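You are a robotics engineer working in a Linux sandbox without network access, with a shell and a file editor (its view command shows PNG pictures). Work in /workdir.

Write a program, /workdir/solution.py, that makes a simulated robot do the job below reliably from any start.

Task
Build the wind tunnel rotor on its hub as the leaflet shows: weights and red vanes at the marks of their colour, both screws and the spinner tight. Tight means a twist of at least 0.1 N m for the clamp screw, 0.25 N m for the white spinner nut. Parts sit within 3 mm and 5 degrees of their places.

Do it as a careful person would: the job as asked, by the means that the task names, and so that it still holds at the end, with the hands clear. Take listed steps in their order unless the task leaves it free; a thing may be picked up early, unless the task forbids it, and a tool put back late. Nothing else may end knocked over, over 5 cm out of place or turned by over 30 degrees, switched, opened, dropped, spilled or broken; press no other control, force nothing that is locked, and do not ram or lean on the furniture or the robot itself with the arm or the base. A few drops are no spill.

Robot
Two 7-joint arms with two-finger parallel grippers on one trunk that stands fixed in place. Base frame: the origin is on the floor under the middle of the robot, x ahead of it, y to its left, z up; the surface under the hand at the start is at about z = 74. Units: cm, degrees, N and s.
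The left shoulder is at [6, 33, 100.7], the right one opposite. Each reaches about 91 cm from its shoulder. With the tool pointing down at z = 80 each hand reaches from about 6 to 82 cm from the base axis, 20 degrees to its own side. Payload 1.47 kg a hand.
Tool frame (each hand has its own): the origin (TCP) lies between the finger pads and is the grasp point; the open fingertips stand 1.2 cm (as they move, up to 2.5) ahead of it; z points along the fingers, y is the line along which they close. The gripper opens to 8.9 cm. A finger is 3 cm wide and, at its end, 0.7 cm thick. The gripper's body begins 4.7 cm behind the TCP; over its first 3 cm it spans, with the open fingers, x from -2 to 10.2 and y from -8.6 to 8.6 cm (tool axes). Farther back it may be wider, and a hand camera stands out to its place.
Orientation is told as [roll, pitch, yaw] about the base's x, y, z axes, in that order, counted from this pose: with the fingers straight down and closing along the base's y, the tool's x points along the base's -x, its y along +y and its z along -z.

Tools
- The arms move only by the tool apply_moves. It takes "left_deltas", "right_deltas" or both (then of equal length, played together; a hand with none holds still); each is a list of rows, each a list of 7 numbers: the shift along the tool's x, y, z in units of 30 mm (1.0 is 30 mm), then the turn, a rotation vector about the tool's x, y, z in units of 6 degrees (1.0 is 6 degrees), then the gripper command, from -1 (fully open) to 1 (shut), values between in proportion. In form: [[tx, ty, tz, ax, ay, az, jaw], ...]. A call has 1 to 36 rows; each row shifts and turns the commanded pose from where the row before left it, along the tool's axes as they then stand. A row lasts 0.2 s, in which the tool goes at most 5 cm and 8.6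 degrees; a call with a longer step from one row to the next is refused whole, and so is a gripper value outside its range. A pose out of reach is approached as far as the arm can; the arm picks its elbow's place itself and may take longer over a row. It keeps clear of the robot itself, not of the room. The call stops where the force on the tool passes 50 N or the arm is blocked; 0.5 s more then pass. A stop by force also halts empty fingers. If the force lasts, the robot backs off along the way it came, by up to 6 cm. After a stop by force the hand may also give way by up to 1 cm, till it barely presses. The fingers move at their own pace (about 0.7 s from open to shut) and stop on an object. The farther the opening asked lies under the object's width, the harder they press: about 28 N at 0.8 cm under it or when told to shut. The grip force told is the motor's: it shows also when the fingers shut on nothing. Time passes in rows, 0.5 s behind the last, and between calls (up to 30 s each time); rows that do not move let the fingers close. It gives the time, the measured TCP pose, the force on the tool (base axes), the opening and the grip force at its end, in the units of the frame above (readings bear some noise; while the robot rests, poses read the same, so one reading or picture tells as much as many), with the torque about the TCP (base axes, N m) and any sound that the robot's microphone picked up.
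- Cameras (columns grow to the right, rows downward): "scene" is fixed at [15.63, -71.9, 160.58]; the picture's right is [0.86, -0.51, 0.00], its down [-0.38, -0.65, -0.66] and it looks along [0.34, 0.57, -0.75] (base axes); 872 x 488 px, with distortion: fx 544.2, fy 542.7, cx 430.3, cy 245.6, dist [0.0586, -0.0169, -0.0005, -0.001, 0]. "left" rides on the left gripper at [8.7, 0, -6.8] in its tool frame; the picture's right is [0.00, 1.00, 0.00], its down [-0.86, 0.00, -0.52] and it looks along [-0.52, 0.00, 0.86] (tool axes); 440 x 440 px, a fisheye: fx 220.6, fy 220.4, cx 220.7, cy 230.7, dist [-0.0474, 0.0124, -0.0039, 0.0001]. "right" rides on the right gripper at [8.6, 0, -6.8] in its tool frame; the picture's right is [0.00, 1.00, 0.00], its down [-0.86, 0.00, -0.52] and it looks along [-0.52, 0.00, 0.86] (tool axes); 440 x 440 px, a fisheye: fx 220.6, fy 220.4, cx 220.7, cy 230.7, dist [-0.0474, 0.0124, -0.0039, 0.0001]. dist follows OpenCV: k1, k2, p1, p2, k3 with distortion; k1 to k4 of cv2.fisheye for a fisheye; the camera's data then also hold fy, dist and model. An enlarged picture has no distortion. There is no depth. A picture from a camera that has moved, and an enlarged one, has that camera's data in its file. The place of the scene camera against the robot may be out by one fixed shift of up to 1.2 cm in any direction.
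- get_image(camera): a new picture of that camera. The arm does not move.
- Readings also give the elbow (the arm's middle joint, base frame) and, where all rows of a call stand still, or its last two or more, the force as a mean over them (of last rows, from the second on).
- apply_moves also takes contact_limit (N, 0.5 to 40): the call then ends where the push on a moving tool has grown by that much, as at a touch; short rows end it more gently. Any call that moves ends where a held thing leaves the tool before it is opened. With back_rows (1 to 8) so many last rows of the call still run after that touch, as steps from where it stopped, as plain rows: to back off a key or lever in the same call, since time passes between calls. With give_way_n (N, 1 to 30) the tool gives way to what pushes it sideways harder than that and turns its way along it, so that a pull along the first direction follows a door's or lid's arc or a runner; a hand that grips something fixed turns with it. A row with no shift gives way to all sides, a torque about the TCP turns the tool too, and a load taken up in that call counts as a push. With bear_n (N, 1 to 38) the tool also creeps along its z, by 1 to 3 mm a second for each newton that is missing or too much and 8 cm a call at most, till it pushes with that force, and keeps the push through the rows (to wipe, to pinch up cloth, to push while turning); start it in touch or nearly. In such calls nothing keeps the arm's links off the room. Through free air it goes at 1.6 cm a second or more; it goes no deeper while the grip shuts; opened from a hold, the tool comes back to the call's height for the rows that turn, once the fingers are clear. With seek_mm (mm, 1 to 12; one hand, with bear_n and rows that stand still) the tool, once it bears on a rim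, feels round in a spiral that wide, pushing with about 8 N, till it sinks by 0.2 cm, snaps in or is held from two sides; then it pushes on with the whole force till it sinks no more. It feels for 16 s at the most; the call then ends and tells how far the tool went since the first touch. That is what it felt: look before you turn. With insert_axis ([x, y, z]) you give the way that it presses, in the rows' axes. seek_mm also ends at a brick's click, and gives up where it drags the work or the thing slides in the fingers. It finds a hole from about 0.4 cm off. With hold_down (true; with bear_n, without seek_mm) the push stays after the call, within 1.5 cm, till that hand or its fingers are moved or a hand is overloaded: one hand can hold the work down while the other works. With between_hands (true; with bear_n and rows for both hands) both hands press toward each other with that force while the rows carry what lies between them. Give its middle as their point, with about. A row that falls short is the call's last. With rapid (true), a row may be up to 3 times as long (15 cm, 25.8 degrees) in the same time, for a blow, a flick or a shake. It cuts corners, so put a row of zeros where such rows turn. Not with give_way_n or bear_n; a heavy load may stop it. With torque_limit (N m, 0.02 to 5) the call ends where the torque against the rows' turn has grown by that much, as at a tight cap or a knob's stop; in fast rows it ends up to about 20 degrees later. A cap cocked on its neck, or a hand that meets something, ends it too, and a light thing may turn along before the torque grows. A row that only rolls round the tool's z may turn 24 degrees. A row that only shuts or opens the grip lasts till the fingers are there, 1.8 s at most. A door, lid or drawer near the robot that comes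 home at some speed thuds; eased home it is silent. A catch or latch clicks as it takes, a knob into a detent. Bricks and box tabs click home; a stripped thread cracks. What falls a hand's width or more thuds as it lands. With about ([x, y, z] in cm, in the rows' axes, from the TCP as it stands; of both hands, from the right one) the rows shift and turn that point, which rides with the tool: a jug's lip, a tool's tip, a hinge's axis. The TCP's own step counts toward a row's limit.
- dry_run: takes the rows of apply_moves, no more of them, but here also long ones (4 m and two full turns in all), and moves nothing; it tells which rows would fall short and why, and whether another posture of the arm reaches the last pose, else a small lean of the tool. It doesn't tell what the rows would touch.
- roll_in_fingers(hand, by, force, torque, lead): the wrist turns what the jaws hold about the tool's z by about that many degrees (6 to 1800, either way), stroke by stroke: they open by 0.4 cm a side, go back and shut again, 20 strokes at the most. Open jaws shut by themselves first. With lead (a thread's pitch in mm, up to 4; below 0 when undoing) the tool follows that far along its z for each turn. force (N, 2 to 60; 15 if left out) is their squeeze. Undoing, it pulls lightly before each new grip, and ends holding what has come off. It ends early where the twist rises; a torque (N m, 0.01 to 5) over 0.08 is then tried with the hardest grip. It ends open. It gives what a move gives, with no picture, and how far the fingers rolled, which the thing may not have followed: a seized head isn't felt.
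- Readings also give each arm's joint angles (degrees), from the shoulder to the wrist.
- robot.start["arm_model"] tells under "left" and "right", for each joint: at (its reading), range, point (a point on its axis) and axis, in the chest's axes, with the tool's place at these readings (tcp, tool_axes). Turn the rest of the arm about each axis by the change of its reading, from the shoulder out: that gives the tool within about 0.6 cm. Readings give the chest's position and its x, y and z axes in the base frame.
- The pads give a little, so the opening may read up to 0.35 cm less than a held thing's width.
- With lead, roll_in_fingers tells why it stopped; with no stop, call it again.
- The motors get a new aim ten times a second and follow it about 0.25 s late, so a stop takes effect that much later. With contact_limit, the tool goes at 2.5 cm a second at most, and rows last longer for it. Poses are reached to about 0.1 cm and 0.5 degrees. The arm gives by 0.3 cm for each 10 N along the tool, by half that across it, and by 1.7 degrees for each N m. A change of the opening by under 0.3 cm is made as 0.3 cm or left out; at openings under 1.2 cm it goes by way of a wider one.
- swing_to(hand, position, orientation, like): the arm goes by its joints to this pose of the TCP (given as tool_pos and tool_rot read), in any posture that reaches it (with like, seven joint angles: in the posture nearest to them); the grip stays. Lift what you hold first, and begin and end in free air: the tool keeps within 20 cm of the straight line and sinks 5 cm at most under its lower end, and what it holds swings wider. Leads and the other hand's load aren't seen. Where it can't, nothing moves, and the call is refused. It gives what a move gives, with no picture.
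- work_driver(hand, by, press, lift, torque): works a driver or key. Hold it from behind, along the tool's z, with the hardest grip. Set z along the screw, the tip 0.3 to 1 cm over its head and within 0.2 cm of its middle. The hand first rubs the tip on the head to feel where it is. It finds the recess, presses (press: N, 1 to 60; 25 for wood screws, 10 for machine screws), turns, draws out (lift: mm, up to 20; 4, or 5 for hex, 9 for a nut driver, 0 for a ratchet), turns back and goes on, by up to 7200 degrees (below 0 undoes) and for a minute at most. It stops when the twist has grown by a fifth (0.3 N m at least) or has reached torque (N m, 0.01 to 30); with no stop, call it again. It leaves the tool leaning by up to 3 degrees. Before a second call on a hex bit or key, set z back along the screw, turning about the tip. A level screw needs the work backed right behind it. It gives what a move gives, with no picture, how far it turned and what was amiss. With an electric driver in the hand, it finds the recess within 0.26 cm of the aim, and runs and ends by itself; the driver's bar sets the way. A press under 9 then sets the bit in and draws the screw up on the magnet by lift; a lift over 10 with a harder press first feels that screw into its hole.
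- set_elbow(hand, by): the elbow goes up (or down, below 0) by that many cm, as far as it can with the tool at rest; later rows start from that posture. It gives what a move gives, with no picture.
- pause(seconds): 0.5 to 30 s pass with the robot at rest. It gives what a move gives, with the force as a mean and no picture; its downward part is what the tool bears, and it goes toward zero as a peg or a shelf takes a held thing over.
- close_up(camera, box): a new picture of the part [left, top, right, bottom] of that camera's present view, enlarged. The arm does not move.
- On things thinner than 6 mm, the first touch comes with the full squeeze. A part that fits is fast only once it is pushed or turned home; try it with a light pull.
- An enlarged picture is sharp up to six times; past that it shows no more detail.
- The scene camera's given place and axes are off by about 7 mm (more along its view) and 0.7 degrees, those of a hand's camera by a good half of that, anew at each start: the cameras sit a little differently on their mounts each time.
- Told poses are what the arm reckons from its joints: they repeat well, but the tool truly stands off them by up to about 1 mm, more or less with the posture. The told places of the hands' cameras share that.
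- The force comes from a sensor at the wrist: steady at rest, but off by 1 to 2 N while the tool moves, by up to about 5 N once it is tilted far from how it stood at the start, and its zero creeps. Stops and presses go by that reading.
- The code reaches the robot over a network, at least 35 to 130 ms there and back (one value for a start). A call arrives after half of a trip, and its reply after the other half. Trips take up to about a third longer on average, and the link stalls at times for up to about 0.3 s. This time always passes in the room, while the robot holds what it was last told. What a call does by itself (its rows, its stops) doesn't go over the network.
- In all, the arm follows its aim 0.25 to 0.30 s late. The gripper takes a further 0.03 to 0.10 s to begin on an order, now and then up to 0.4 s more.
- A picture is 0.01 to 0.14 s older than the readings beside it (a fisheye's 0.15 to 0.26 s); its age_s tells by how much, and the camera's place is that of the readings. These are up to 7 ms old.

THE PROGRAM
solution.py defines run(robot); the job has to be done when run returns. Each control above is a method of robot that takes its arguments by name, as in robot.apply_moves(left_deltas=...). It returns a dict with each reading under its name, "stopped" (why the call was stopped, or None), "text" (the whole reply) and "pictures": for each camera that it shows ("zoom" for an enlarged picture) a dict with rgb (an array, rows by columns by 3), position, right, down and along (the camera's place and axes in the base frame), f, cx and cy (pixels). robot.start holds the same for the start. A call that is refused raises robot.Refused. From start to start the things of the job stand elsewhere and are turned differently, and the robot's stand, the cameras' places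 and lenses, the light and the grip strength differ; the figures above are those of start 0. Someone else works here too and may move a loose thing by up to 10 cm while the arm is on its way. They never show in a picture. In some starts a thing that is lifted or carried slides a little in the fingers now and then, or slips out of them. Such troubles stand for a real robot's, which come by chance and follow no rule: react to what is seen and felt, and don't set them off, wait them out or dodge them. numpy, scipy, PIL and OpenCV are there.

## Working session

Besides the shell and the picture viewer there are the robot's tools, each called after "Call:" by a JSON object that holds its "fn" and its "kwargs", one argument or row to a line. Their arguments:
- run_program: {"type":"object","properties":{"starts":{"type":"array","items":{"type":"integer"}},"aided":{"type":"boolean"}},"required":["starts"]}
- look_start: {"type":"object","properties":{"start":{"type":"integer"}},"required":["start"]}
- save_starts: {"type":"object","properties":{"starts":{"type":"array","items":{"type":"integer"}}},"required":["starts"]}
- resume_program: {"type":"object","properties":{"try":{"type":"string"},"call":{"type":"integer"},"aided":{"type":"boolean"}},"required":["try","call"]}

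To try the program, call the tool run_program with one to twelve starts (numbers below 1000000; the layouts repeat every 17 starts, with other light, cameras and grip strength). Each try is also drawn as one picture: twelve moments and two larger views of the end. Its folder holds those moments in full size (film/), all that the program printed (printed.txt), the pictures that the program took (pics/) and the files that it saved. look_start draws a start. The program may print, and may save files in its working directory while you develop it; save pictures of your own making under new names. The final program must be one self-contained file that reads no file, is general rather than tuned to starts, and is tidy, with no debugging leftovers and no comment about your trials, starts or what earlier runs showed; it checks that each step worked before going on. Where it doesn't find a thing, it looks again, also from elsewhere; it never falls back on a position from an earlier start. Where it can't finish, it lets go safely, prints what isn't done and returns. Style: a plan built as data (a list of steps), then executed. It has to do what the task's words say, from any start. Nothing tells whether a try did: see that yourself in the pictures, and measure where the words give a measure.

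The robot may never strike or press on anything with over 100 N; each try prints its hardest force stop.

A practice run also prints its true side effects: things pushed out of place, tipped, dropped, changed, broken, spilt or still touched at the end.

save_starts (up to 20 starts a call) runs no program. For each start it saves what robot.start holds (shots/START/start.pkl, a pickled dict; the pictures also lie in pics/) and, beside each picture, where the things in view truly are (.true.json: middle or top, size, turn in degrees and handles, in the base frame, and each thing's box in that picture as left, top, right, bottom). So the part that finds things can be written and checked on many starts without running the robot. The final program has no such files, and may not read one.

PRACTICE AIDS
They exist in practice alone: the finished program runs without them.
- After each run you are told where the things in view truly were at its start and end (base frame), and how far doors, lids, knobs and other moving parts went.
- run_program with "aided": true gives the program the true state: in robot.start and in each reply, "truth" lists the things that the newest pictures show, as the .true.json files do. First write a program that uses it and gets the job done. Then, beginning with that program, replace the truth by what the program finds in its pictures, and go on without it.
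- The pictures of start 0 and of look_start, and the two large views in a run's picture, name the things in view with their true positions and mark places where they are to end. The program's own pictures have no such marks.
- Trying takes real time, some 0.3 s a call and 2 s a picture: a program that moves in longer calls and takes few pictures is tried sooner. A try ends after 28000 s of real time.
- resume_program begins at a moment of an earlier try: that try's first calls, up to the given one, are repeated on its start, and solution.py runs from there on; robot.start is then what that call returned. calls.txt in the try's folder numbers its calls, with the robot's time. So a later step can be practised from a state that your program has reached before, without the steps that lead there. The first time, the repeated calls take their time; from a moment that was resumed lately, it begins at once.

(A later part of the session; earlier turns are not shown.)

```bash
cd /workdir && cat src/10_core.py src/20_fit.py
```

```text
import functools
import itertools
import math

import cv2
import numpy as np
from scipy import ndimage
from scipy.optimize import least_squares
from scipy.spatial import ConvexHull
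from scipy.spatial.transform import Rotation

# ---------------------------------------------------------------- geometry
# Lengths are in cm, angles in degrees. A pose is a 4 x 4 matrix.

DOWN = np.diag([-1.0, 1.0, -1.0])      # the tool's axes at orientation [0, 0, 0]
EX, EY, EZ = np.eye(3)


def unit(v):
    v = np.asarray(v, float)
    return v / max(np.linalg.norm(v), 1e-12)


def norm(v):
    return float(np.linalg.norm(v))


def wrap(angle, period=360.0):
    return (angle + period / 2) % period - period / 2


def heading(v):
    return math.degrees(math.atan2(v[1], v[0]))


def ray(angle, length=1.0):
    a = math.radians(angle)
    return np.array([math.cos(a) * length, math.sin(a) * length, 0.0])


def rotm(rotvec):
    """The matrix of a rotation vector given in degrees."""
    return cv2.Rodrigues(np.radians(np.asarray(rotvec, float)))[0]


def rotv(matrix):
    return Rotation.from_matrix(matrix[:3, :3]).as_rotvec(degrees=True)


def pose(p=(0, 0, 0), r=None):
    m = np.eye(4)
    m[:3, 3] = p
    if r is not None:
        m[:3, :3] = r
    return m


def shift(x=0.0, y=0.0, z=0.0):
    return pose((x, y, z))


def turn(x=0.0, y=0.0, z=0.0):
    return pose(r=rotm((x, y, z)))


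def inv(m):
    return pose(-m[:3, :3].T @ m[:3, 3], m[:3, :3].T)


def put(m, points):
    return np.asarray(points, float) @ m[:3, :3].T + m[:3, 3]


def moved(m, step):
    return pose(m[:3, 3] + step, m[:3, :3])


def upright(p, yaw):
    """The tool pointing straight down; its camera stands on the side yaw + 180."""
    return pose(p, rotm((0, 0, yaw)) @ DOWN)


def tilt_of(m, axis=EZ):
    return math.degrees(math.acos(np.clip(m[:3, 2] @ axis, -1, 1)))


def yaw_of(m):
    return heading(m[:3, 0])


def align(a, b):
    """The smallest rotation that takes direction a to direction b."""
    a, b = unit(a), unit(b)
    axis = np.cross(a, b)
    return rotm(unit(axis) * math.degrees(math.atan2(norm(axis), a @ b)))


def gap(a, b):
    """Distance and angle between two poses."""
    return norm(a[:3, 3] - b[:3, 3]), norm(rotv(a[:3, :3].T @ b[:3, :3]))


class Trouble(Exception):
    """A step did not work out."""


# -------------------------------------------------------------- kinematics

class Chain:
    """An arm's joints, for judging reach and for choosing which way to turn the wrist."""

    def __init__(self, model, chest):
        self.at = np.array(model["at"], float)
        self.limits = np.array(model["range"], float)
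        self.points = put(chest, model["point"])
        self.axes = np.array([unit(chest[:3, :3] @ a) for a in model["axis"]])
        axes = Rotation.from_matrix(np.array(model["tool_axes"]).T).as_matrix()
        self.tool = chest @ pose(model["tcp"], axes)
        self.shoulder = self.points[0]
        self.sense = self.axes[0][2]
        self.wrist = put(inv(self.tool), self.points[5])

    def forward(self, q):
        """The tool's pose, and a point and the axis of each joint."""
        r, t = np.eye(3), np.zeros(3)
        points, axes = np.empty((7, 3)), np.empty((7, 3))
        for i in range(7):
            points[i], axes[i] = r @ self.points[i] + t, r @ self.axes[i]
            r = rotm(axes[i] * (q[i] - self.at[i])) @ r
            t = points[i] - r @ self.points[i]
        return pose(t, r) @ self.tool, points, axes

    def solve(self, goal, margin=6.0):
        """Joint angles for this pose with the elbow up, or None if it is out of easy reach."""
        to = goal[:3, 3] - 20 * goal[:3, 2] - self.shoulder
        if norm(to) > 74:
            return None
        q = np.array([self.sense * heading(to), 10, 0, 95, 0, 70, 0], float)
        rest = np.array([0, 0, 1.0, 0, 0.15, 0, 0])
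        for step in range(40):
            now, points, axes = self.forward(q)
            if step == 0:
                x = now[:3, :3].T @ align(goal[:3, 2], now[:3, 2]) @ goal[:3, 0]
                q[6] += heading(x) * np.sign(axes[6] @ now[:3, 2])
                continue
            error = np.r_[(goal[:3, 3] - now[:3, 3]) / 30,
                          np.radians(rotv(goal[:3, :3] @ now[:3, :3].T))]
            jac = np.vstack([np.cross(axes, now[:3, 3] - points).T / 30, axes.T])
            back = jac.T @ np.linalg.inv(jac @ jac.T + 2e-4 * np.eye(6))
            pull = (np.eye(7) - back @ jac) @ (-rest * q) * (0.5 if step < 12 else 0)
            change = np.degrees(back @ error) + pull
            q += change * min(1.0, 25 / max(np.abs(change).max(), 1e-9))
            q[3] = min(q[3], 160.0)
            if step > 12 and norm(error) < 1e-3:
                q[6] = wrap(q[6])
                inside = (q[:6] > self.limits[:6, 0] + margin) & (q[:6] < self.limits[:6, 1] - margin)
                return q if inside.all() and q[3] < 152 else None
        return None


# ----------------------------------------------------------------- cameras

class View:
    """A picture with the place and the lens of its camera."""

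    def __init__(self, picture, fix=None):
        self.rgb = picture["rgb"]
        axes = np.column_stack([picture["right"], picture["down"], picture["along"]])
        self.told = pose(picture["position"], Rotation.from_matrix(axes).as_matrix())
        self.f = np.array([picture["f"], picture.get("fy", picture["f"])], float)
        self.centre = np.array([picture["cx"], picture["cy"]], float)
        self.model = picture.get("model")
        self.dist = picture.get("dist")
        self.size = np.array(self.rgb.shape[1::-1])
        self.balance = np.ones(3, np.float32)
        self.channels = {}
        self.fingers = []
        self.correct(np.eye(4) if fix is None else fix)

    def correct(self, fix):
        self.pose = self.told @ fix
        self.eye = self.pose[:3, 3]

    def project(self, points, camera=None):
        camera = self.pose if camera is None else camera
        c = (np.asarray(points, float) - camera[:3, 3]) @ camera[:3, :3]
        if self.model == "fisheye":
            r = np.maximum(np.hypot(c[..., 0], c[..., 1]), 1e-9)
            a = np.arctan2(r, c[..., 2])
            bent = a * (1 + sum(k * a ** (2 * i + 2) for i, k in enumerate(self.dist)))
            xy = c[..., :2] * (bent / r)[..., None]
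        else:
            xy = c[..., :2] / np.maximum(c[..., 2:], 0.3)
            if self.model == "radial":
                r2 = np.minimum((xy ** 2).sum(-1, keepdims=True), 2.0)
                xy = xy * (1 + self.dist[0] * r2 + self.dist[1] * r2 ** 2)
        return xy * self.f + self.centre

    def rays(self, pixels):
        xy = (np.asarray(pixels, float) - self.centre) / self.f
        r = np.maximum(np.linalg.norm(xy, axis=-1, keepdims=True), 1e-9)
        a = r.copy()
        if self.model == "fisheye":
            for _ in range(6):
                a = r / (1 + sum(k * a ** (2 * i + 2) for i, k in enumerate(self.dist)))
            c = np.concatenate([xy / r * np.sin(a), np.cos(a)], -1)
        else:
            for _ in range(6 if self.model == "radial" else 0):
                a = r / (1 + self.dist[0] * a ** 2 + self.dist[1] * a ** 4)
            c = np.concatenate([xy / r * a, np.ones_like(a)], -1)
        c = c @ self.pose[:3, :3].T
        return c / np.linalg.norm(c, axis=-1, keepdims=True)

    def at_height(self, pixels, z):
        d = self.rays(pixels)
        return self.eye + d * (z - self.eye[2]) / np.minimum(d[..., 2:], -1e-3)

    def scale(self, point):
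        """Pixels per cm at a point."""
        to = point - self.eye
        return self.f[0] / max(norm(to) if self.model == "fisheye" else to @ self.pose[:3, 2], 2.0)

    def shows(self, pixels, border=0):
        return ((pixels >= border) & (pixels <= self.size - 1 - border)).all(-1)


# ------------------------------------------------------------------ shapes
# A shape is a list of convex pieces, each given by its corners.

def box(x0, x1, y0, y1, z0, z1):
    return np.array(list(itertools.product((x0, x1), (y0, y1), (z0, z1))), float)


def soft_box(x0, x1, y0, y1, z0, z1, edge):
    """A box with rounded edges."""
    ball = np.array([unit(v) for v in itertools.product((-1, 0, 1), repeat=3) if any(v)])
    core = box(x0 + edge, x1 - edge, y0 + edge, y1 - edge, z0 + edge, z1 - edge)
    outward = np.sign(core - core.mean(0))
    return np.vstack([c + edge * ball[(ball * s >= 0).all(1)] for c, s in zip(core, outward)])


def lathe(*profile, sides=32):
    """A body of revolution about z, from (radius, z) pairs."""
    circle = np.array([ray(360 * k / sides) for k in range(sides)])
    return np.vstack([circle * r + z * EZ for r, z in profile])


def hull_of(pixels):
    return cv2.convexHull(pixels.astype(np.float32), returnPoints=False)[:, 0]


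def depth_inside(polygon, pixels):
    """How far each pixel lies inside a convex polygon; below 0 outside."""
    edges = np.roll(polygon, -1, 0) - polygon
    out = np.c_[edges[:, 1], -edges[:, 0]] / np.maximum(np.linalg.norm(edges, axis=1), 1e-9)[:, None]
    return ((polygon * out).sum(1) - pixels @ out.T).min(1)


def silhouette(view, pieces, scale=1.0):
    """The mask of these pieces (in the base frame) in a view."""
    mask = np.zeros(np.round(view.size[::-1] * scale).astype(int), np.uint8)
    for piece in pieces:
        pixels = np.clip((view.project(piece) + 0.5) * scale - 0.5, -4000, 4000)
        cv2.fillConvexPoly(mask, np.round(pixels[hull_of(pixels)] * 16).astype(np.int32), 1, shift=4)
    return mask


def placed(where, shape):
    return [put(where, piece) for piece in shape]


def outline(view, shape, where, spacing):
    """Points on a shape's outline (in its own frame) and their outward normals in the picture."""
    polygons, points, normals, owner = [], [], [], []
    for i, piece in enumerate(shape):
        pixels = view.project(put(where, piece))
        ring = hull_of(pixels)
        polygons.append(pixels[ring])
        ring = np.r_[ring, ring[0]]
        edges = np.diff(pixels[ring], axis=0)
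        lengths = np.maximum(np.linalg.norm(edges, axis=1), 1e-9)
        way = np.r_[0, np.cumsum(lengths)]
        at = np.arange(spacing / 2, way[-1], spacing)
        k = np.searchsorted(way, at) - 1
        share = ((at - way[k]) / lengths[k])[:, None]
        points.append(piece[ring[k]] * (1 - share) + piece[ring[k + 1]] * share)
        normals.append(np.c_[edges[k, 1], -edges[k, 0]] / lengths[k, None])
        owner.append(np.full(len(k), i))
    points, normals, owner = np.vstack(points), np.vstack(normals), np.concatenate(owner)
    beside = view.project(put(where, points)) + 1.5 * normals
    free = np.ones(len(points), bool)
    for i, polygon in enumerate(polygons):
        if len(shape) > 1 and len(polygon) > 2:
            free &= (owner == i) | (depth_inside(polygon, beside) < 0)
    return points[free], normals[free]


def sample(image, pixels):
    pixels = np.asarray(pixels, np.float32)
    grid = pixels if pixels.ndim == 3 else pixels[None]
    values = cv2.remap(image, grid[..., 0], grid[..., 1], cv2.INTER_LINEAR,
                       borderMode=cv2.BORDER_REPLICATE)
    return values if pixels.ndim == 3 else values[0]


# ---------------------------------------------------------- fitting shapes

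def channel(view, name):
    """An image in which things of this colour are high; "any" keeps all three colours."""
    if name not in view.channels:
        rgb = cv2.GaussianBlur(view.rgb.astype(np.float32), (0, 0), 0.8) * view.balance
        r, g, b = cv2.split(rgb / (rgb.sum(-1, keepdims=True) + 45))
        view.channels[name] = {
            "red": lambda: 2 * (r - g) - 2 * np.maximum(g - b, 0),
            "blue": lambda: 2 * (b - r),
            "yellow": lambda: 3 * (np.minimum(r, g) - b),
            "green": lambda: 3 * (g - r),
            "warm": lambda: 3 * (r - b),
            "cool": lambda: 10 * (b - (r + g) / 2),
            "vivid": lambda: 2 * (np.maximum(r, b) - np.minimum(r, b)),
            "dark": lambda: -rgb[..., 0] / 150,
            "any": lambda: rgb / 200,
        }[name]().astype(np.float32)
    return view.channels[name]


def edge_strength(view, colour, pixels, normals, offsets):
    """How sharply the colour falls off along each normal, at each offset."""
    profile = sample(channel(view, colour), pixels[:, None] + normals[:, None] * offsets[None, :, None])
    slope = -ndimage.gaussian_filter1d(profile, 1.6, axis=1, order=1) * 8
    return np.linalg.norm(slope, axis=2) if slope.ndim == 3 else slope


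def visible_outline(view, shape, where, hidden):
    spacing = float(np.clip(0.12 * view.scale(where[:3, 3]), 3, 6))
    points, normals = outline(view, shape, where, spacing)
    pixels = view.project(put(where, points))
    keep = view.shows(pixels, 3)
    if hidden is not None and keep.any():
        keep &= sample(hidden, pixels) == 0
    return points[keep], pixels[keep], normals[keep]


def best_shift(view, traces, reach):
    """The shift in the picture, within reach pixels, at which these outlines meet most edges."""
    step = max(1.0, reach / 22)
    line = np.arange(-reach, reach + step / 2, step)
    shifts = np.stack(np.meshgrid(line, line), -1).reshape(-1, 2)
    total = np.zeros(len(shifts))
    thin = max(1, sum(len(t[2]) for t in traces) // 150)
    for colour, _, pixels, normals in traces:
        image = cv2.GaussianBlur(channel(view, colour), (0, 0), step * 0.6)
        at = pixels[::thin, None] + shifts[None]
        across = normals[::thin, None] * (1 + step * 0.7)
        fall = sample(image, at - across) - sample(image, at + across)
        fall = np.linalg.norm(fall, axis=2) if fall.ndim == 3 else fall
        total += np.tanh(np.maximum(fall, 0) / 0.2).sum(0)
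    return shifts[np.argmax(total * (1 - 0.1 * (shifts ** 2).sum(1) / reach ** 2))]


def find_edges(view, colour, pixels, normals, reach):
    """The nearest clear edge along each normal, and whether there is one."""
    offsets = np.arange(-reach - 3, reach + 3.1, 0.5)
    strength = edge_strength(view, colour, pixels, normals, offsets)
    before, here, after = strength[:, 4:-6], strength[:, 5:-5], strength[:, 6:-4]
    offsets = offsets[5:-5]
    merit = np.where((here >= before) & (here >= after), np.sqrt(np.maximum(here, 0)), 0)
    k = np.argmax(merit * np.exp(-0.6 * (offsets / reach) ** 2), 1)
    i = np.arange(len(k))
    bend = np.minimum(before[i, k] - 2 * here[i, k] + after[i, k], -1e-6)
    offset = offsets[k] + 0.25 * np.clip((before[i, k] - after[i, k]) / bend, -1, 1)
    return pixels + normals * offset[:, None], merit[i, k] ** 2 > 0.055


def fit(views, features, guess, freedom, reach=0.3, search=0.0, hide=(), axes=None, arm=None):
    """Moves a model till its outlines lie on the edges in the views.

    features: (shape, colour) pairs. freedom: how far the guess may be off along and about
    the axes (the base's unless given). hide: pieces behind which the outline is not used.
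    With arm, the mount of its camera is corrected as well.
    Returns the pose and the share of the outline that was found.
    """
    axes = np.eye(3) if axes is None else axes
    spread = np.r_[freedom, (0.5, 0.5, 0.7, 0.5, 0.5, 0.5) if arm else np.zeros(6)]
    free = np.flatnonzero(spread)
    x = np.zeros(12)
    if arm:
        x[6:] = np.r_[arm.fix[:3, 3], rotv(arm.fix)]
    masks = [cv2.dilate(silhouette(v, [*hide, *v.fingers]), np.ones((7, 7), np.uint8)) for v in views]

    def unpack(x):
        where = pose(guess[:3, 3] + axes @ x[:3], rotm(axes @ x[3:6]) @ guess[:3, :3])
        return where, pose(x[6:9], rotm(x[9:]))

    def misses(x, matches):
        where, fix = unpack(x)
        return np.concatenate([
            ((v.project(put(where, points), v.told @ fix if arm else None) - edges) * normals).sum(1) / scale
            for v, scale, points, edges, normals in matches])

    stages = ([search] if search else []) + [reach, reach * 0.7, reach * 0.45, reach * 0.3, 0.06]
    for stage, span in enumerate(stages):
        where, matches, count = unpack(x)[0], [], 0
        for view, mask in zip(views, masks):
            scale = view.scale(where[:3, 3])
            traces = [(colour, *visible_outline(view, shape, where, mask)) for shape, colour in features]
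            traces = [t for t in traces if len(t[1])]
            searching = search and stage == 0 and traces
            offset = best_shift(view, traces, span * scale) if searching else None
            for colour, points, pixels, normals in traces:
                count += len(points)
                if searching:
                    matches.append((view, scale, points, pixels + offset, normals))
                else:
                    edges, ok = find_edges(view, colour, pixels, normals, max(span * scale, 2.0))
                    matches.append((view, scale, points[ok], edges[ok], normals[ok]))
        if sum(len(m[2]) for m in matches) < 6:
            return guess, 0.0
        noise = np.concatenate([np.full(len(m[2]), max(span / 4, 0.025, 0.6 / m[1])) for m in matches])
        for _ in range(3):
            miss = misses(x, matches)
            jac = np.array([(misses(x + 1e-3 * np.eye(12)[k], matches) - miss) / 1e-3 for k in free])
            weight = 0.2 / (noise ** 2 + miss ** 2)
            prior = 1 / spread[free] ** 2
            if len(free):
                x[free] -= np.linalg.solve((jac * weight) @ jac.T + np.diag(prior),
                                           jac @ (weight * miss) + prior * x[free])
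        if arm:
            arm.fix = unpack(x)[1]
            for view in views:
                view.correct(arm.fix)
    return unpack(x)[0], float((np.abs(misses(x, matches)) < 2.4 * noise).sum() / count)
```

```bash
cd /workdir && cat src/25_models.py src/27_world.py src/30_arm.py src/40_find.py; cat exp/common.py exp/surv1.py dev.py build.sh
```

```text
# ------------------------------------------------------------------ models

BENCH = 74.0
FULL_OPENING = 8.87


def tip_of(opening):
    """How far the fingertips stand ahead of the TCP."""
    return math.sqrt(5.47 ** 2 - (opening / 2 - 0.85) ** 2) - 2.93


def finger_pieces(opening):
    """Both fingers with their links, in the tool's frame."""
    t, y = tip_of(opening), opening / 2
    one = [box(-1.55, 1.55, y, y + 0.7, t - 4.0, t),
           box(-0.8, 0.8, y, y + 1.35, t - 4.6, t - 0.9),
           np.vstack([box(-1.45, 1.45, y + 0.3, y + 1.7, t - 4.1, t - 4.1),
                      box(-1.45, 1.45, 0.75 * y + 0.3, y + 2.0, -4.7, -4.7),
                      box(-0.8, 0.8, y + 2, 5.35 + 0.74 * y, -4.7 - 0.55 * y, -3.5 - 0.7 * y)])]
    return one + [piece * (1, -1, 1) for piece in one]


HAND_BODY = [np.vstack([box(-2.3, 2.3, -5.1, 5.1, -4.7, -4.7), box(-3.8, 3.8, -4.8, 4.8, -15, -15)]),
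             box(-5.8, -3.0, -2.2, 2.2, -12, -8),
             np.vstack([box(7.3, 11, -1.3, 1.3, -9.9, -6.4), box(3, 4, -0.6, 0.6, -13, -11.5)]),
             lathe((4.6, -15), (5.0, -28), sides=8)]

HUB_HEIGHT = 6.6
BOLT_CIRCLE, SOCKET_CIRCLE = 3.6, 6.8
SHAFT_TOP, POST_HEIGHT = 7.9, 1.4
SHAFT = [lathe((0.77, 0), (0.77, 6.35), (0.5, 6.55)), lathe((0.5, 6.5), (0.5, SHAFT_TOP))]
POST = lathe((0.62, 0), (0.62, POST_HEIGHT), sides=12)
HUB_BODY = lathe((8.4, -2.4), (8.4, 0), sides=48)
HUB_RINGS = [ray(22.5 + 90 * k, BOLT_CIRCLE) for k in range(4)]
RED_MARKS = [box(s * 5.51, s * 8.1, u * 0.757, u * 1.542, 0, 0) for s in (1, -1) for u in (1, -1)]
HUB_MARKS = [([lathe((1.234, 0)) + p for p in HUB_RINGS], "vivid"), (RED_MARKS, "red")]


def blade_pieces():
    stations = ((1.2, 0.5, 0.45), (1.78, 0.62, 0.42), (2.47, 0.9, 0.33), (3.8, 1.91, 0.3),
                (4.84, 1.92, 0.3), (8.36, 1.64, 0.17), (9.29, 1.39, 0.13), (9.81, 0.92, 0.08))
    a = np.radians(np.arange(0, 360, 22.5))
    cuts = [put(shift(x, 0, 0.7) @ turn(x=blade_twist(x)), np.c_[0 * a, c * np.cos(a), t * np.sin(a)])
            for x, c, t in stations]
    return [np.vstack(cuts[:2]), np.vstack(cuts[1:3]), np.vstack(cuts[2:])]


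def blade_twist(x):
    return 38.3 - 2.76 * (x - 1.3)


# A vane's origin is under the middle of its root block; x runs to the tip.
BLOCK = soft_box(-1.2, 1.2, -0.9, 0.9, 0, 1.38, 0.07)
TENON = np.vstack([box(-0.9, 0.9, -0.5, 0.5, -1.66, 0), box(-0.75, 0.75, -0.35, 0.35, -1.81, 0)])
BLADE = blade_pieces()
VANE = [BLOCK, TENON, *BLADE]

# Round parts have their origin in the middle of their foot.
WEIGHT = [lathe((0.6, 0), (0.7, 0.1), (0.7, 2.7), (0.6, 2.8))]
PIN = [lathe((0.45, 0), (0.6, 0.18), (0.6, 4.22), (0.45, 4.4))]
SHANK, HEAD = 1.2, 0.5
SCREW = [lathe((0.22, 0), (0.29, 0.08), (0.29, SHANK)),
         lathe((0.5, SHANK), (0.54, SHANK + 0.05), (0.54, SHANK + HEAD - 0.15), (0.42, SHANK + HEAD))]
DISC_THICKNESS = 0.35
DISC = [lathe((7.8, 0), (7.8, DISC_THICKNESS), sides=64), lathe((1.9, DISC_THICKNESS), (1.9, 2.0), (1.8, 2.1))]
YELLOW_RING = [lathe((2.6, 0), (2.7, 0.1), (2.7, 1.7), (2.6, 1.8))]
GREEN_RING = [lathe((2.6, 0), (2.7, 0.1), (2.7, 1.1), (2.6, 1.2))]
SPINNER = [lathe((2.72, 0), (2.72, 1.6)),
           lathe((2.6, 1.6), (2.3, 3.0), (1.8, 4.1), (1.0, 5.1), (0.15, 5.6))]

TRAY_HEIGHT = 1.5
TRAY = [soft_box(-8.4, 8.4, -4.2, 4.2, 0, TRAY_HEIGHT, 0.05)]
RACK_HEIGHT = 2.6
RACK = [soft_box(-1.7, 1.7, -16.8, 16.8, 0, RACK_HEIGHT, 0.05), box(1.7, 8.0, -16.8, 16.8, 0, 0.4)]
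RACK_SLOTS = [shift(0, 4.2 * (k - 3.5), RACK_HEIGHT) for k in range(8)]
STAND_HEIGHT = 7.0
STAND = [box(-3.4, 3.4, -5.2, 5.2, 0, STAND_HEIGHT)]


# ------------------------------------------------------- things, clearance

def planes_of(piece):
    return np.unique(np.round(ConvexHull(piece).equations, 3), axis=0)


def skin(pieces, spacing, extra=0.0):
    """Points all over these pieces; the fourth column is the extra room that each asks for."""
    points = []
    for piece in pieces:
        for a, b, c in piece[ConvexHull(piece).simplices]:
            n = math.ceil(max(norm(b - a), norm(c - a), norm(c - b)) / spacing)
            u, v = np.array([(i, j) for i in range(n + 1) for j in range(n + 1 - i)]).T / n
            points.append(a + np.outer(u, b - a) + np.outer(v, c - a))
    points = np.vstack([*pieces, *points])
    points = points[np.unique(np.round(points / (0.7 * spacing)), axis=0, return_index=True)[1]]
    return np.c_[points, np.full(len(points), extra)]


def carried(where, points):
    return np.c_[put(where, points[:, :3]), points[:, 3]]


@functools.lru_cache(maxsize=None)
def hand_skin(opening):
    p = finger_pieces(opening)
    return np.vstack([skin(p[0:2] + p[3:5], 0.45), skin([p[2], p[5]], 0.9, 0.25), skin(HAND_BODY, 1.3, 0.6)])


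class Kind:
    """A sort of thing: its shape, and the colour by which its outline is found."""

    def __init__(self, name, shape, colour="any"):
        self.name, self.shape, self.colour = name, shape, colour
        self.features = [(shape, colour)]
        self.corners = np.vstack(shape)
        self.low, self.high = self.corners.min(0), self.corners.max(0)
        self.middle = (self.low + self.high) / 2
        self.radius = float(np.linalg.norm(self.corners - self.middle, axis=1).max())
        self.solids = [(planes_of(p), p.min(0), p.max(0)) for p in shape]

    def skin(self):
        return skin(self.shape, 0.4 + self.radius / 20)


class Thing:
    """A thing at its place."""

    def __init__(self, kind, where, quality=1.0):
        self.kind, self.where, self.quality = kind, where, quality
        self.fitted = False

    @property
    def middle(self):
        return put(self.where, self.kind.middle)

    @property
    def pieces(self):
        return placed(self.where, self.kind.shape)

    def distance(self, points, most):
        """The least distance from these points to the thing, told up to most."""
        near = points[np.linalg.norm(points[:, :3] - self.middle, axis=1) < self.kind.radius + most + 0.6]
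        local = put(inv(self.where), near[:, :3])
        for planes, low, high in self.kind.solids if len(near) else ():
            k = ((local > low - most - 0.6) & (local < high + most + 0.6)).all(1)
            if k.any():
                most = min(most, ((local[k] @ planes[:, :3].T + planes[:, 3]).max(1) - near[k, 3]).min())
        return float(most)


def clearance(things, points, poses, most=1.0, enough=-9.0):
    """The least distance between the things and the points carried through the poses.

    The search ends as soon as it falls under enough.
    """
    for where in poses:
        world = carried(where, points)
        low, high = world[:, :3].min(0), world[:, :3].max(0)
        for thing in things:
            middle = thing.middle
            if norm(middle - np.clip(middle, low, high)) < thing.kind.radius + most + 0.6:
                most = thing.distance(world, most)
                if most < enough:
                    return most
    return most


# ------------------------------------------------------------------ an arm

class Arm:
    """One arm with its gripper and camera."""

    def __init__(self, robot, name):
        start = robot.start
        self.robot, self.name, self.reading = robot, name, start
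        chest = pose(start["chest position"], np.array(start["chest axes"], float).T)
        self.chain = Chain(start["arm_model"][name], chest)
        self.aim = self.pose
        self.opening = FULL_OPENING
        self.lens = View(start["pictures"][name])
        self.mount = inv(self.pose) @ self.lens.told
        self.fix = np.eye(4)
        self.balance = np.ones(3, np.float32)
        self.side = 1.0 if name == "left" else -1.0

    def read(self, what):
        return np.array(self.reading[f"{self.name}_{what}"], float)

    @property
    def pose(self):
        r = Rotation.from_euler("xyz", self.read("tool_rot"), degrees=True).as_matrix()
        return pose(self.read("tool_pos"), r @ DOWN)

    @property
    def width(self):
        return float(self.read("gripper_width"))

    @property
    def camera(self):
        """The camera's pose in the tool's frame."""
        return self.mount @ self.fix

    def rows(self, path):
        jaw = float(np.clip(1 - 2 * self.opening / FULL_OPENING, -1, 1))
        rows, last = [], self.aim
        for p in path:
            step = inv(last) @ p
            rows.append([*map(float, step[:3, 3] / 3), *map(float, rotv(step) / 6), jaw])
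            last = p
        return rows

    def follow(self, path, **options):
        """Plays a list of poses. Returns why it was stopped, or None."""
        for i in range(0, len(path), 36):
            part = path[i:i + 36]
            self.reading = self.robot.apply_moves(**{self.name + "_deltas": self.rows(part)}, **options)
            self.aim = part[-1]
            if self.reading["stopped"]:
                self.aim = self.pose
                return self.reading["stopped"]
        return None

    def line(self, goal, step=4.0, start=None):
        start = self.aim if start is None else start
        way, spin = goal[:3, 3] - start[:3, 3], rotv(goal[:3, :3] @ start[:3, :3].T)
        n = max(1, math.ceil(max(norm(way) / step, norm(spin) / min(8.0, 3 * step + 1))))
        return [pose(start[:3, 3] + way * k / n, rotm(spin * k / n) @ start[:3, :3])
                for k in range(1, n + 1)]

    def glide(self, goal, step=4.0):
        """A straight path on which the wrist turns the way that its joints allow."""
        q0, q1 = self.read("joint angles"), self.chain.solve(goal, margin=0)
        if q1 is None:
            return self.line(goal, step)
        first, last = self.chain.forward(q0)[0], self.chain.forward(q1)[0]
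        e0, e1 = rotv(inv(first) @ self.aim), rotv(inv(last) @ goal)
        path = []
        for s in np.linspace(0, 1, 13)[1:]:
            r = self.chain.forward(q0 + (q1 - q0) * s)[0][:3, :3] @ rotm(e0 + (e1 - e0) * s)
            path.append(pose(self.aim[:3, 3] * (1 - s) + goal[:3, 3] * s, r))
        fine, before = [], self.aim
        for p in path:
            fine += self.line(p, 0.4, before)
            before = p
        rows, before = [], self.aim
        for p, after in zip(fine, fine[1:]):
            far, angle = gap(before, after)
            if far > step or angle > 8.3:
                rows.append(p)
                before = p
        return rows + [goal]

    def picture(self):
        return self.own(self.robot.get_image(camera=self.name)["pictures"][self.name])

    def own(self, picture):
        view = View(picture, self.fix)
        view.balance = self.balance
        view.fingers = placed(view.told @ inv(self.mount), self.in_sight(self.width))
        return view

    @staticmethod
    def in_sight(opening):
        """The parts of the hand that stand in its camera's view."""
        return finger_pieces(opening) + [box(-2.3, 2.4, -5.1, 5.1, -8, -4.7)]

    def close_up(self, points, border=0.0):
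        """An enlarged picture that holds these points and a border (cm) round them."""
        camera = self.pose @ self.camera
        points = np.atleast_2d(points)
        c = put(inv(camera), points)
        depth = np.maximum(c[:, 2:], 1.0)
        xy = c[:, :2] / depth
        low, high = (xy - border / depth).min(0), (xy + border / depth).max(0)
        middle, half = (low + high) / 2, max((high - low).max() / 2, 0.165)
        box = self.box_for(np.clip(middle, -1.1, 1.1), min(half, 1.2))
        return self.own(self.robot.close_up(camera=self.name, box=box)["pictures"]["zoom"])

    def box_for(self, middle, half):
        """The part of the fisheye picture whose enlargement is this square of the image plane."""
        s = np.linspace(-1, 1, 9)
        one = np.ones(9)

        def side(x, y):
            return self.lens.project(np.c_[middle[0] + half * x, middle[1] + half * y, one], np.eye(4))
        box = [side(-one, s)[:, 0].max(), side(s, -one)[:, 1].max(),
               side(one, s)[:, 0].min(), side(s, one)[:, 1].min()]
        for i in (0, 1):
            centre = (box[i] + box[i + 2]) / 2
            box[i], box[i + 2] = min(box[i], centre - 12), max(box[i + 2], centre + 12)
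        return [int(np.clip(round(v), 0, self.lens.size[i % 2] - 1)) for i, v in enumerate(box)]

    def bearing(self, point):
        return heading(np.asarray(point) - self.chain.shoulder)

    def viewpoint(self, target, yaw, distance, lean=0.0, aside=0.0, sight=14.0):
        """The tool's pose from which the camera sees a point, sight degrees off the tool's z.

        The fingers lean away from the shoulder (turned by aside) by lean degrees.
        """
        r = rotm(ray(self.bearing(target) + aside - 90, lean)) @ rotm((0, 0, yaw)) @ DOWN
        seen = self.camera[:3, 3] + rotm((0, -sight, 0)) @ EZ * distance
        return pose(target - r @ seen, r)

    def swing(self, goal):
        """Goes by the joints, which also puts the elbow back up. Tells whether it could."""
        q = self.chain.solve(goal, margin=0)
        if q is None or abs(q[6]) > 172:
            return False
        angles = Rotation.from_matrix(goal[:3, :3] @ DOWN).as_euler("xyz", degrees=True)
        try:
            self.reading = self.robot.swing_to(hand=self.name, position=goal[:3, 3].tolist(),
                                               orientation=angles.tolist(), like=q.tolist())
        except self.robot.Refused:
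            return False
        self.aim = self.pose if self.reading["stopped"] else goal
        return not self.reading["stopped"]


# ---------------------------------------------------------- finding things

def plan_view(view, image, z, cell, area=(20, 100, -85, 75)):
    """The image as seen from above on the plane at height z; rows run along y."""
    x, y = np.meshgrid(np.arange(area[0], area[1], cell), np.arange(area[2], area[3], cell))
    points = np.stack([x, y, np.full_like(x, z)], -1)
    pixels = view.project(points)
    return sample(image, pixels) * view.shows(pixels), points


def spot_hub(view):
    """The best match for the hub's coloured marks in a view: (score up to 1, pose)."""
    cell, top = 0.3, BENCH + HUB_HEIGHT
    maps = {}
    for colour in ("red", "blue", "yellow"):
        marked = np.clip(channel(view, colour) * 5 - 0.6, 0, 1)
        maps[colour], points = plan_view(view, marked, top, cell, (25, 90, -55, 45))
    span = np.arange(-30, 31) * cell
    grid = np.stack([*np.meshgrid(span, span), np.zeros((61, 61))], -1)
    face = np.hypot(grid[..., 0], grid[..., 1]) < 8.2
    best = (0.0, None)
    for yaw in range(0, 180, 6):
        local = grid @ rotm((0, 0, yaw))
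        bars = (np.abs(np.abs(local[..., 0]) - 6.8) < 1.5) & (np.abs(np.abs(local[..., 1]) - 1.15) < 0.6)
        rings = np.min([np.linalg.norm(local - p, axis=-1) for p in HUB_RINGS], 0) < 1.45

        def share(colour, mask, area):
            kernel = np.where(mask, 1.0, -0.6 * face).astype(np.float32)
            return np.clip(cv2.filter2D(maps[colour], -1, kernel) * cell ** 2 / area, 0, 1)
        score = share("red", bars, 8) * np.sqrt(share("blue", rings, 4) * share("yellow", rings, 4))
        at = np.unravel_index(score.argmax(), score.shape)
        if score[at] > best[0]:
            best = (float(score[at]), pose(points[at]) @ turn(z=yaw))
    return best


import pickle, time
SHOTS=[]
def keep(tag,v,arm):
    SHOTS.append(dict(tag=tag,png=cv2.imencode('.png',v.rgb)[1],told=v.told,f=v.f,centre=v.centre,model=v.model,dist=v.dist,tool=arm.pose,hand=arm.name,mount=arm.mount,width=arm.width,q=arm.read('joint angles'))); return v
def dump(name='shots.pkl'):
    pickle.dump(SHOTS,open(name,'wb'))
def goto(a,g,still=2,step=4.0):
    t=time.time(); p=a.glide(g,step); s=a.follow(p+[g]*still)
    print('goto',a.name,np.round(g[:3,3],1),len(p),'err %.2f %.2f'%gap(a.pose,g),s,a.read('joint angles'),None if a.chain.solve(g) is None else np.round(a.chain.solve(g)),'%.1fs'%(time.time()-t))
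def look_pose(a,target,az,el,dist,up=15):
    # camera at azimuth az / elevation el from target; target `up` degrees above the optical axis
    eye=np.asarray(target,float)+dist*(math.cos(math.radians(el))*ray(az)+math.sin(math.radians(el))*EZ)
    z=unit(target-eye); x=np.cross(z,ray(az+180)) if False else ray(az-90)
    y=np.cross(z,x)
    cam=pose(eye,np.column_stack([x,y,z]))@turn(x=-up)
    return cam@inv(a.mount)
def run(robot):
    np.set_printoptions(precision=2,suppress=True,linewidth=150)
    arms=[Arm(robot,'left'),Arm(robot,'right')]
    home=lambda a: upright([33,a.side*45,112],180+a.side*20)
    for a in arms:
        a.follow(a.line(moved(a.aim,home(a)[:3,3]-a.aim[:3,3]))); print(a.swing(home(a)))
    score,H=max((spot_hub(View(p)) for k,p in robot.start['pictures'].items() if k!='scene'),key=lambda s:s[0])
    for a in arms:
        for x,y in ((42,52),(68,52),(72,30),(70,8),(42,8),(42,30)):
            T=np.array([x,a.side*y-6,74.])
            for lean in (10,15,20,25,30):
                g=a.viewpoint(T,180+a.bearing(T)*.5,42,lean,sight=20)
                if a.chain.solve(g) is not None: break
            a.follow(a.glide(g)+[g]); keep(f'survey_{x}_{y}',a.close_up(T,20),a)
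            if x>60: keep(f'survey_far_{y}',a.close_up(T+[14,0,0],15),a)
        vs=[]
        T=H[:3,3]
        for spin,lean0,aside in ((-120,0,0),(-40,40,-35),(0,0,0),(40,40,35),(120,0,0)):
            for lean in range(lean0,60,5):
                g=a.viewpoint(T,180+a.bearing(T)+spin,27,lean,aside,sight=20)
                if a.chain.solve(g) is not None: break
            else: print('none'); continue
            s=a.follow(a.glide(g)+[g]*2); vs.append(keep(f'hub_{spin}',a.close_up(T,10),a))
            if s or gap(a.pose,g)[0]>.3: print(s,gap(a.pose,g))
        H2,q=fit(vs,HUB_MARKS,H,(2,2,.3,0,0,5),.4,search=2,arm=a,hide=placed(H,[lathe((1.3,0),(1.3,8))]))
        print(a.name,H2[:3,3],'%.2f %.2f'%(yaw_of(H2),q),a.fix[:3,3],rotv(a.fix))
        for s in SHOTS:
            if s['hand']==a.name: s['fix']=a.fix; s['hub']=H2
        a.follow(a.glide(home(a)))
    dump()
import glob,pickle,sys
for _f in sorted(glob.glob('/workdir/src/*.py')): exec(compile(open(_f).read(),_f,'exec'))
np.set_printoptions(precision=3,suppress=True,linewidth=150)
def load(path):
    out=[]
    for s in pickle.load(open(path,'rb')):
        t=s['told']
        v=View(dict(rgb=cv2.imdecode(s['png'],1),right=t[:3,0],down=t[:3,1],along=t[:3,2],position=t[:3,3],f=s['f'][0],fy=s['f'][1],cx=s['centre'][0],cy=s['centre'][1],model=s['model'],dist=s['dist']))
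        v.tag=s['tag']; v.tool=s['tool']; v.hand=s['hand']; v.mount=s['mount']; v.width=s['width']; v.q=s['q']; v.extra=s
        if s.get('fix') is not None: v.correct(s['fix'])
        out.append(v)
    return out
def sheet(ims,nc,out,sc=1,labels=None):
    ims=[cv2.resize(np.ascontiguousarray(i),None,fx=sc,fy=sc,interpolation=cv2.INTER_AREA if sc<1 else cv2.INTER_CUBIC) for i in ims]
    ims=[cv2.cvtColor(i,cv2.COLOR_GRAY2RGB) if i.ndim==2 else i for i in ims]
    for k,i in enumerate(ims): cv2.putText(i,str(k if labels is None else labels[k]),(3,13),0,0.45,(255,0,255),1)
    H=max(i.shape[0] for i in ims); W=max(i.shape[1] for i in ims)
    ims=[cv2.copyMakeBorder(i,0,H-i.shape[0],0,W-i.shape[1],0) for i in ims]
    while len(ims)%nc: ims.append(np.zeros_like(ims[0]))
    cv2.imwrite(out,np.vstack([np.hstack(ims[i:i+nc]) for i in range(0,len(ims),nc)])[:,:,::-1])
class Fake:
    def __init__(s,n): s.start=pickle.load(open(f'/workdir/shots/{n}/start.pkl','rb'))
#!/bin/bash
# build.sh [experiment]  -> solution.py
cd /workdir
if [ -n "$1" ]; then cat src/*.py exp/common.py exp/$1.py > solution.py; else cat src/*.py > solution.py; fi
python3 -m py_compile solution.py && echo built $(wc -l < solution.py)
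```

```bash
cd /workdir && ./build.sh surv1 && ls runs
```

```text
built 836
001_start0
003_start0
004_start0
005_start0
006_start0
006_start1
006_start10
006_start11
006_start2
006_start3
006_start4
006_start5
006_start6
006_start7
006_start8
006_start9
```

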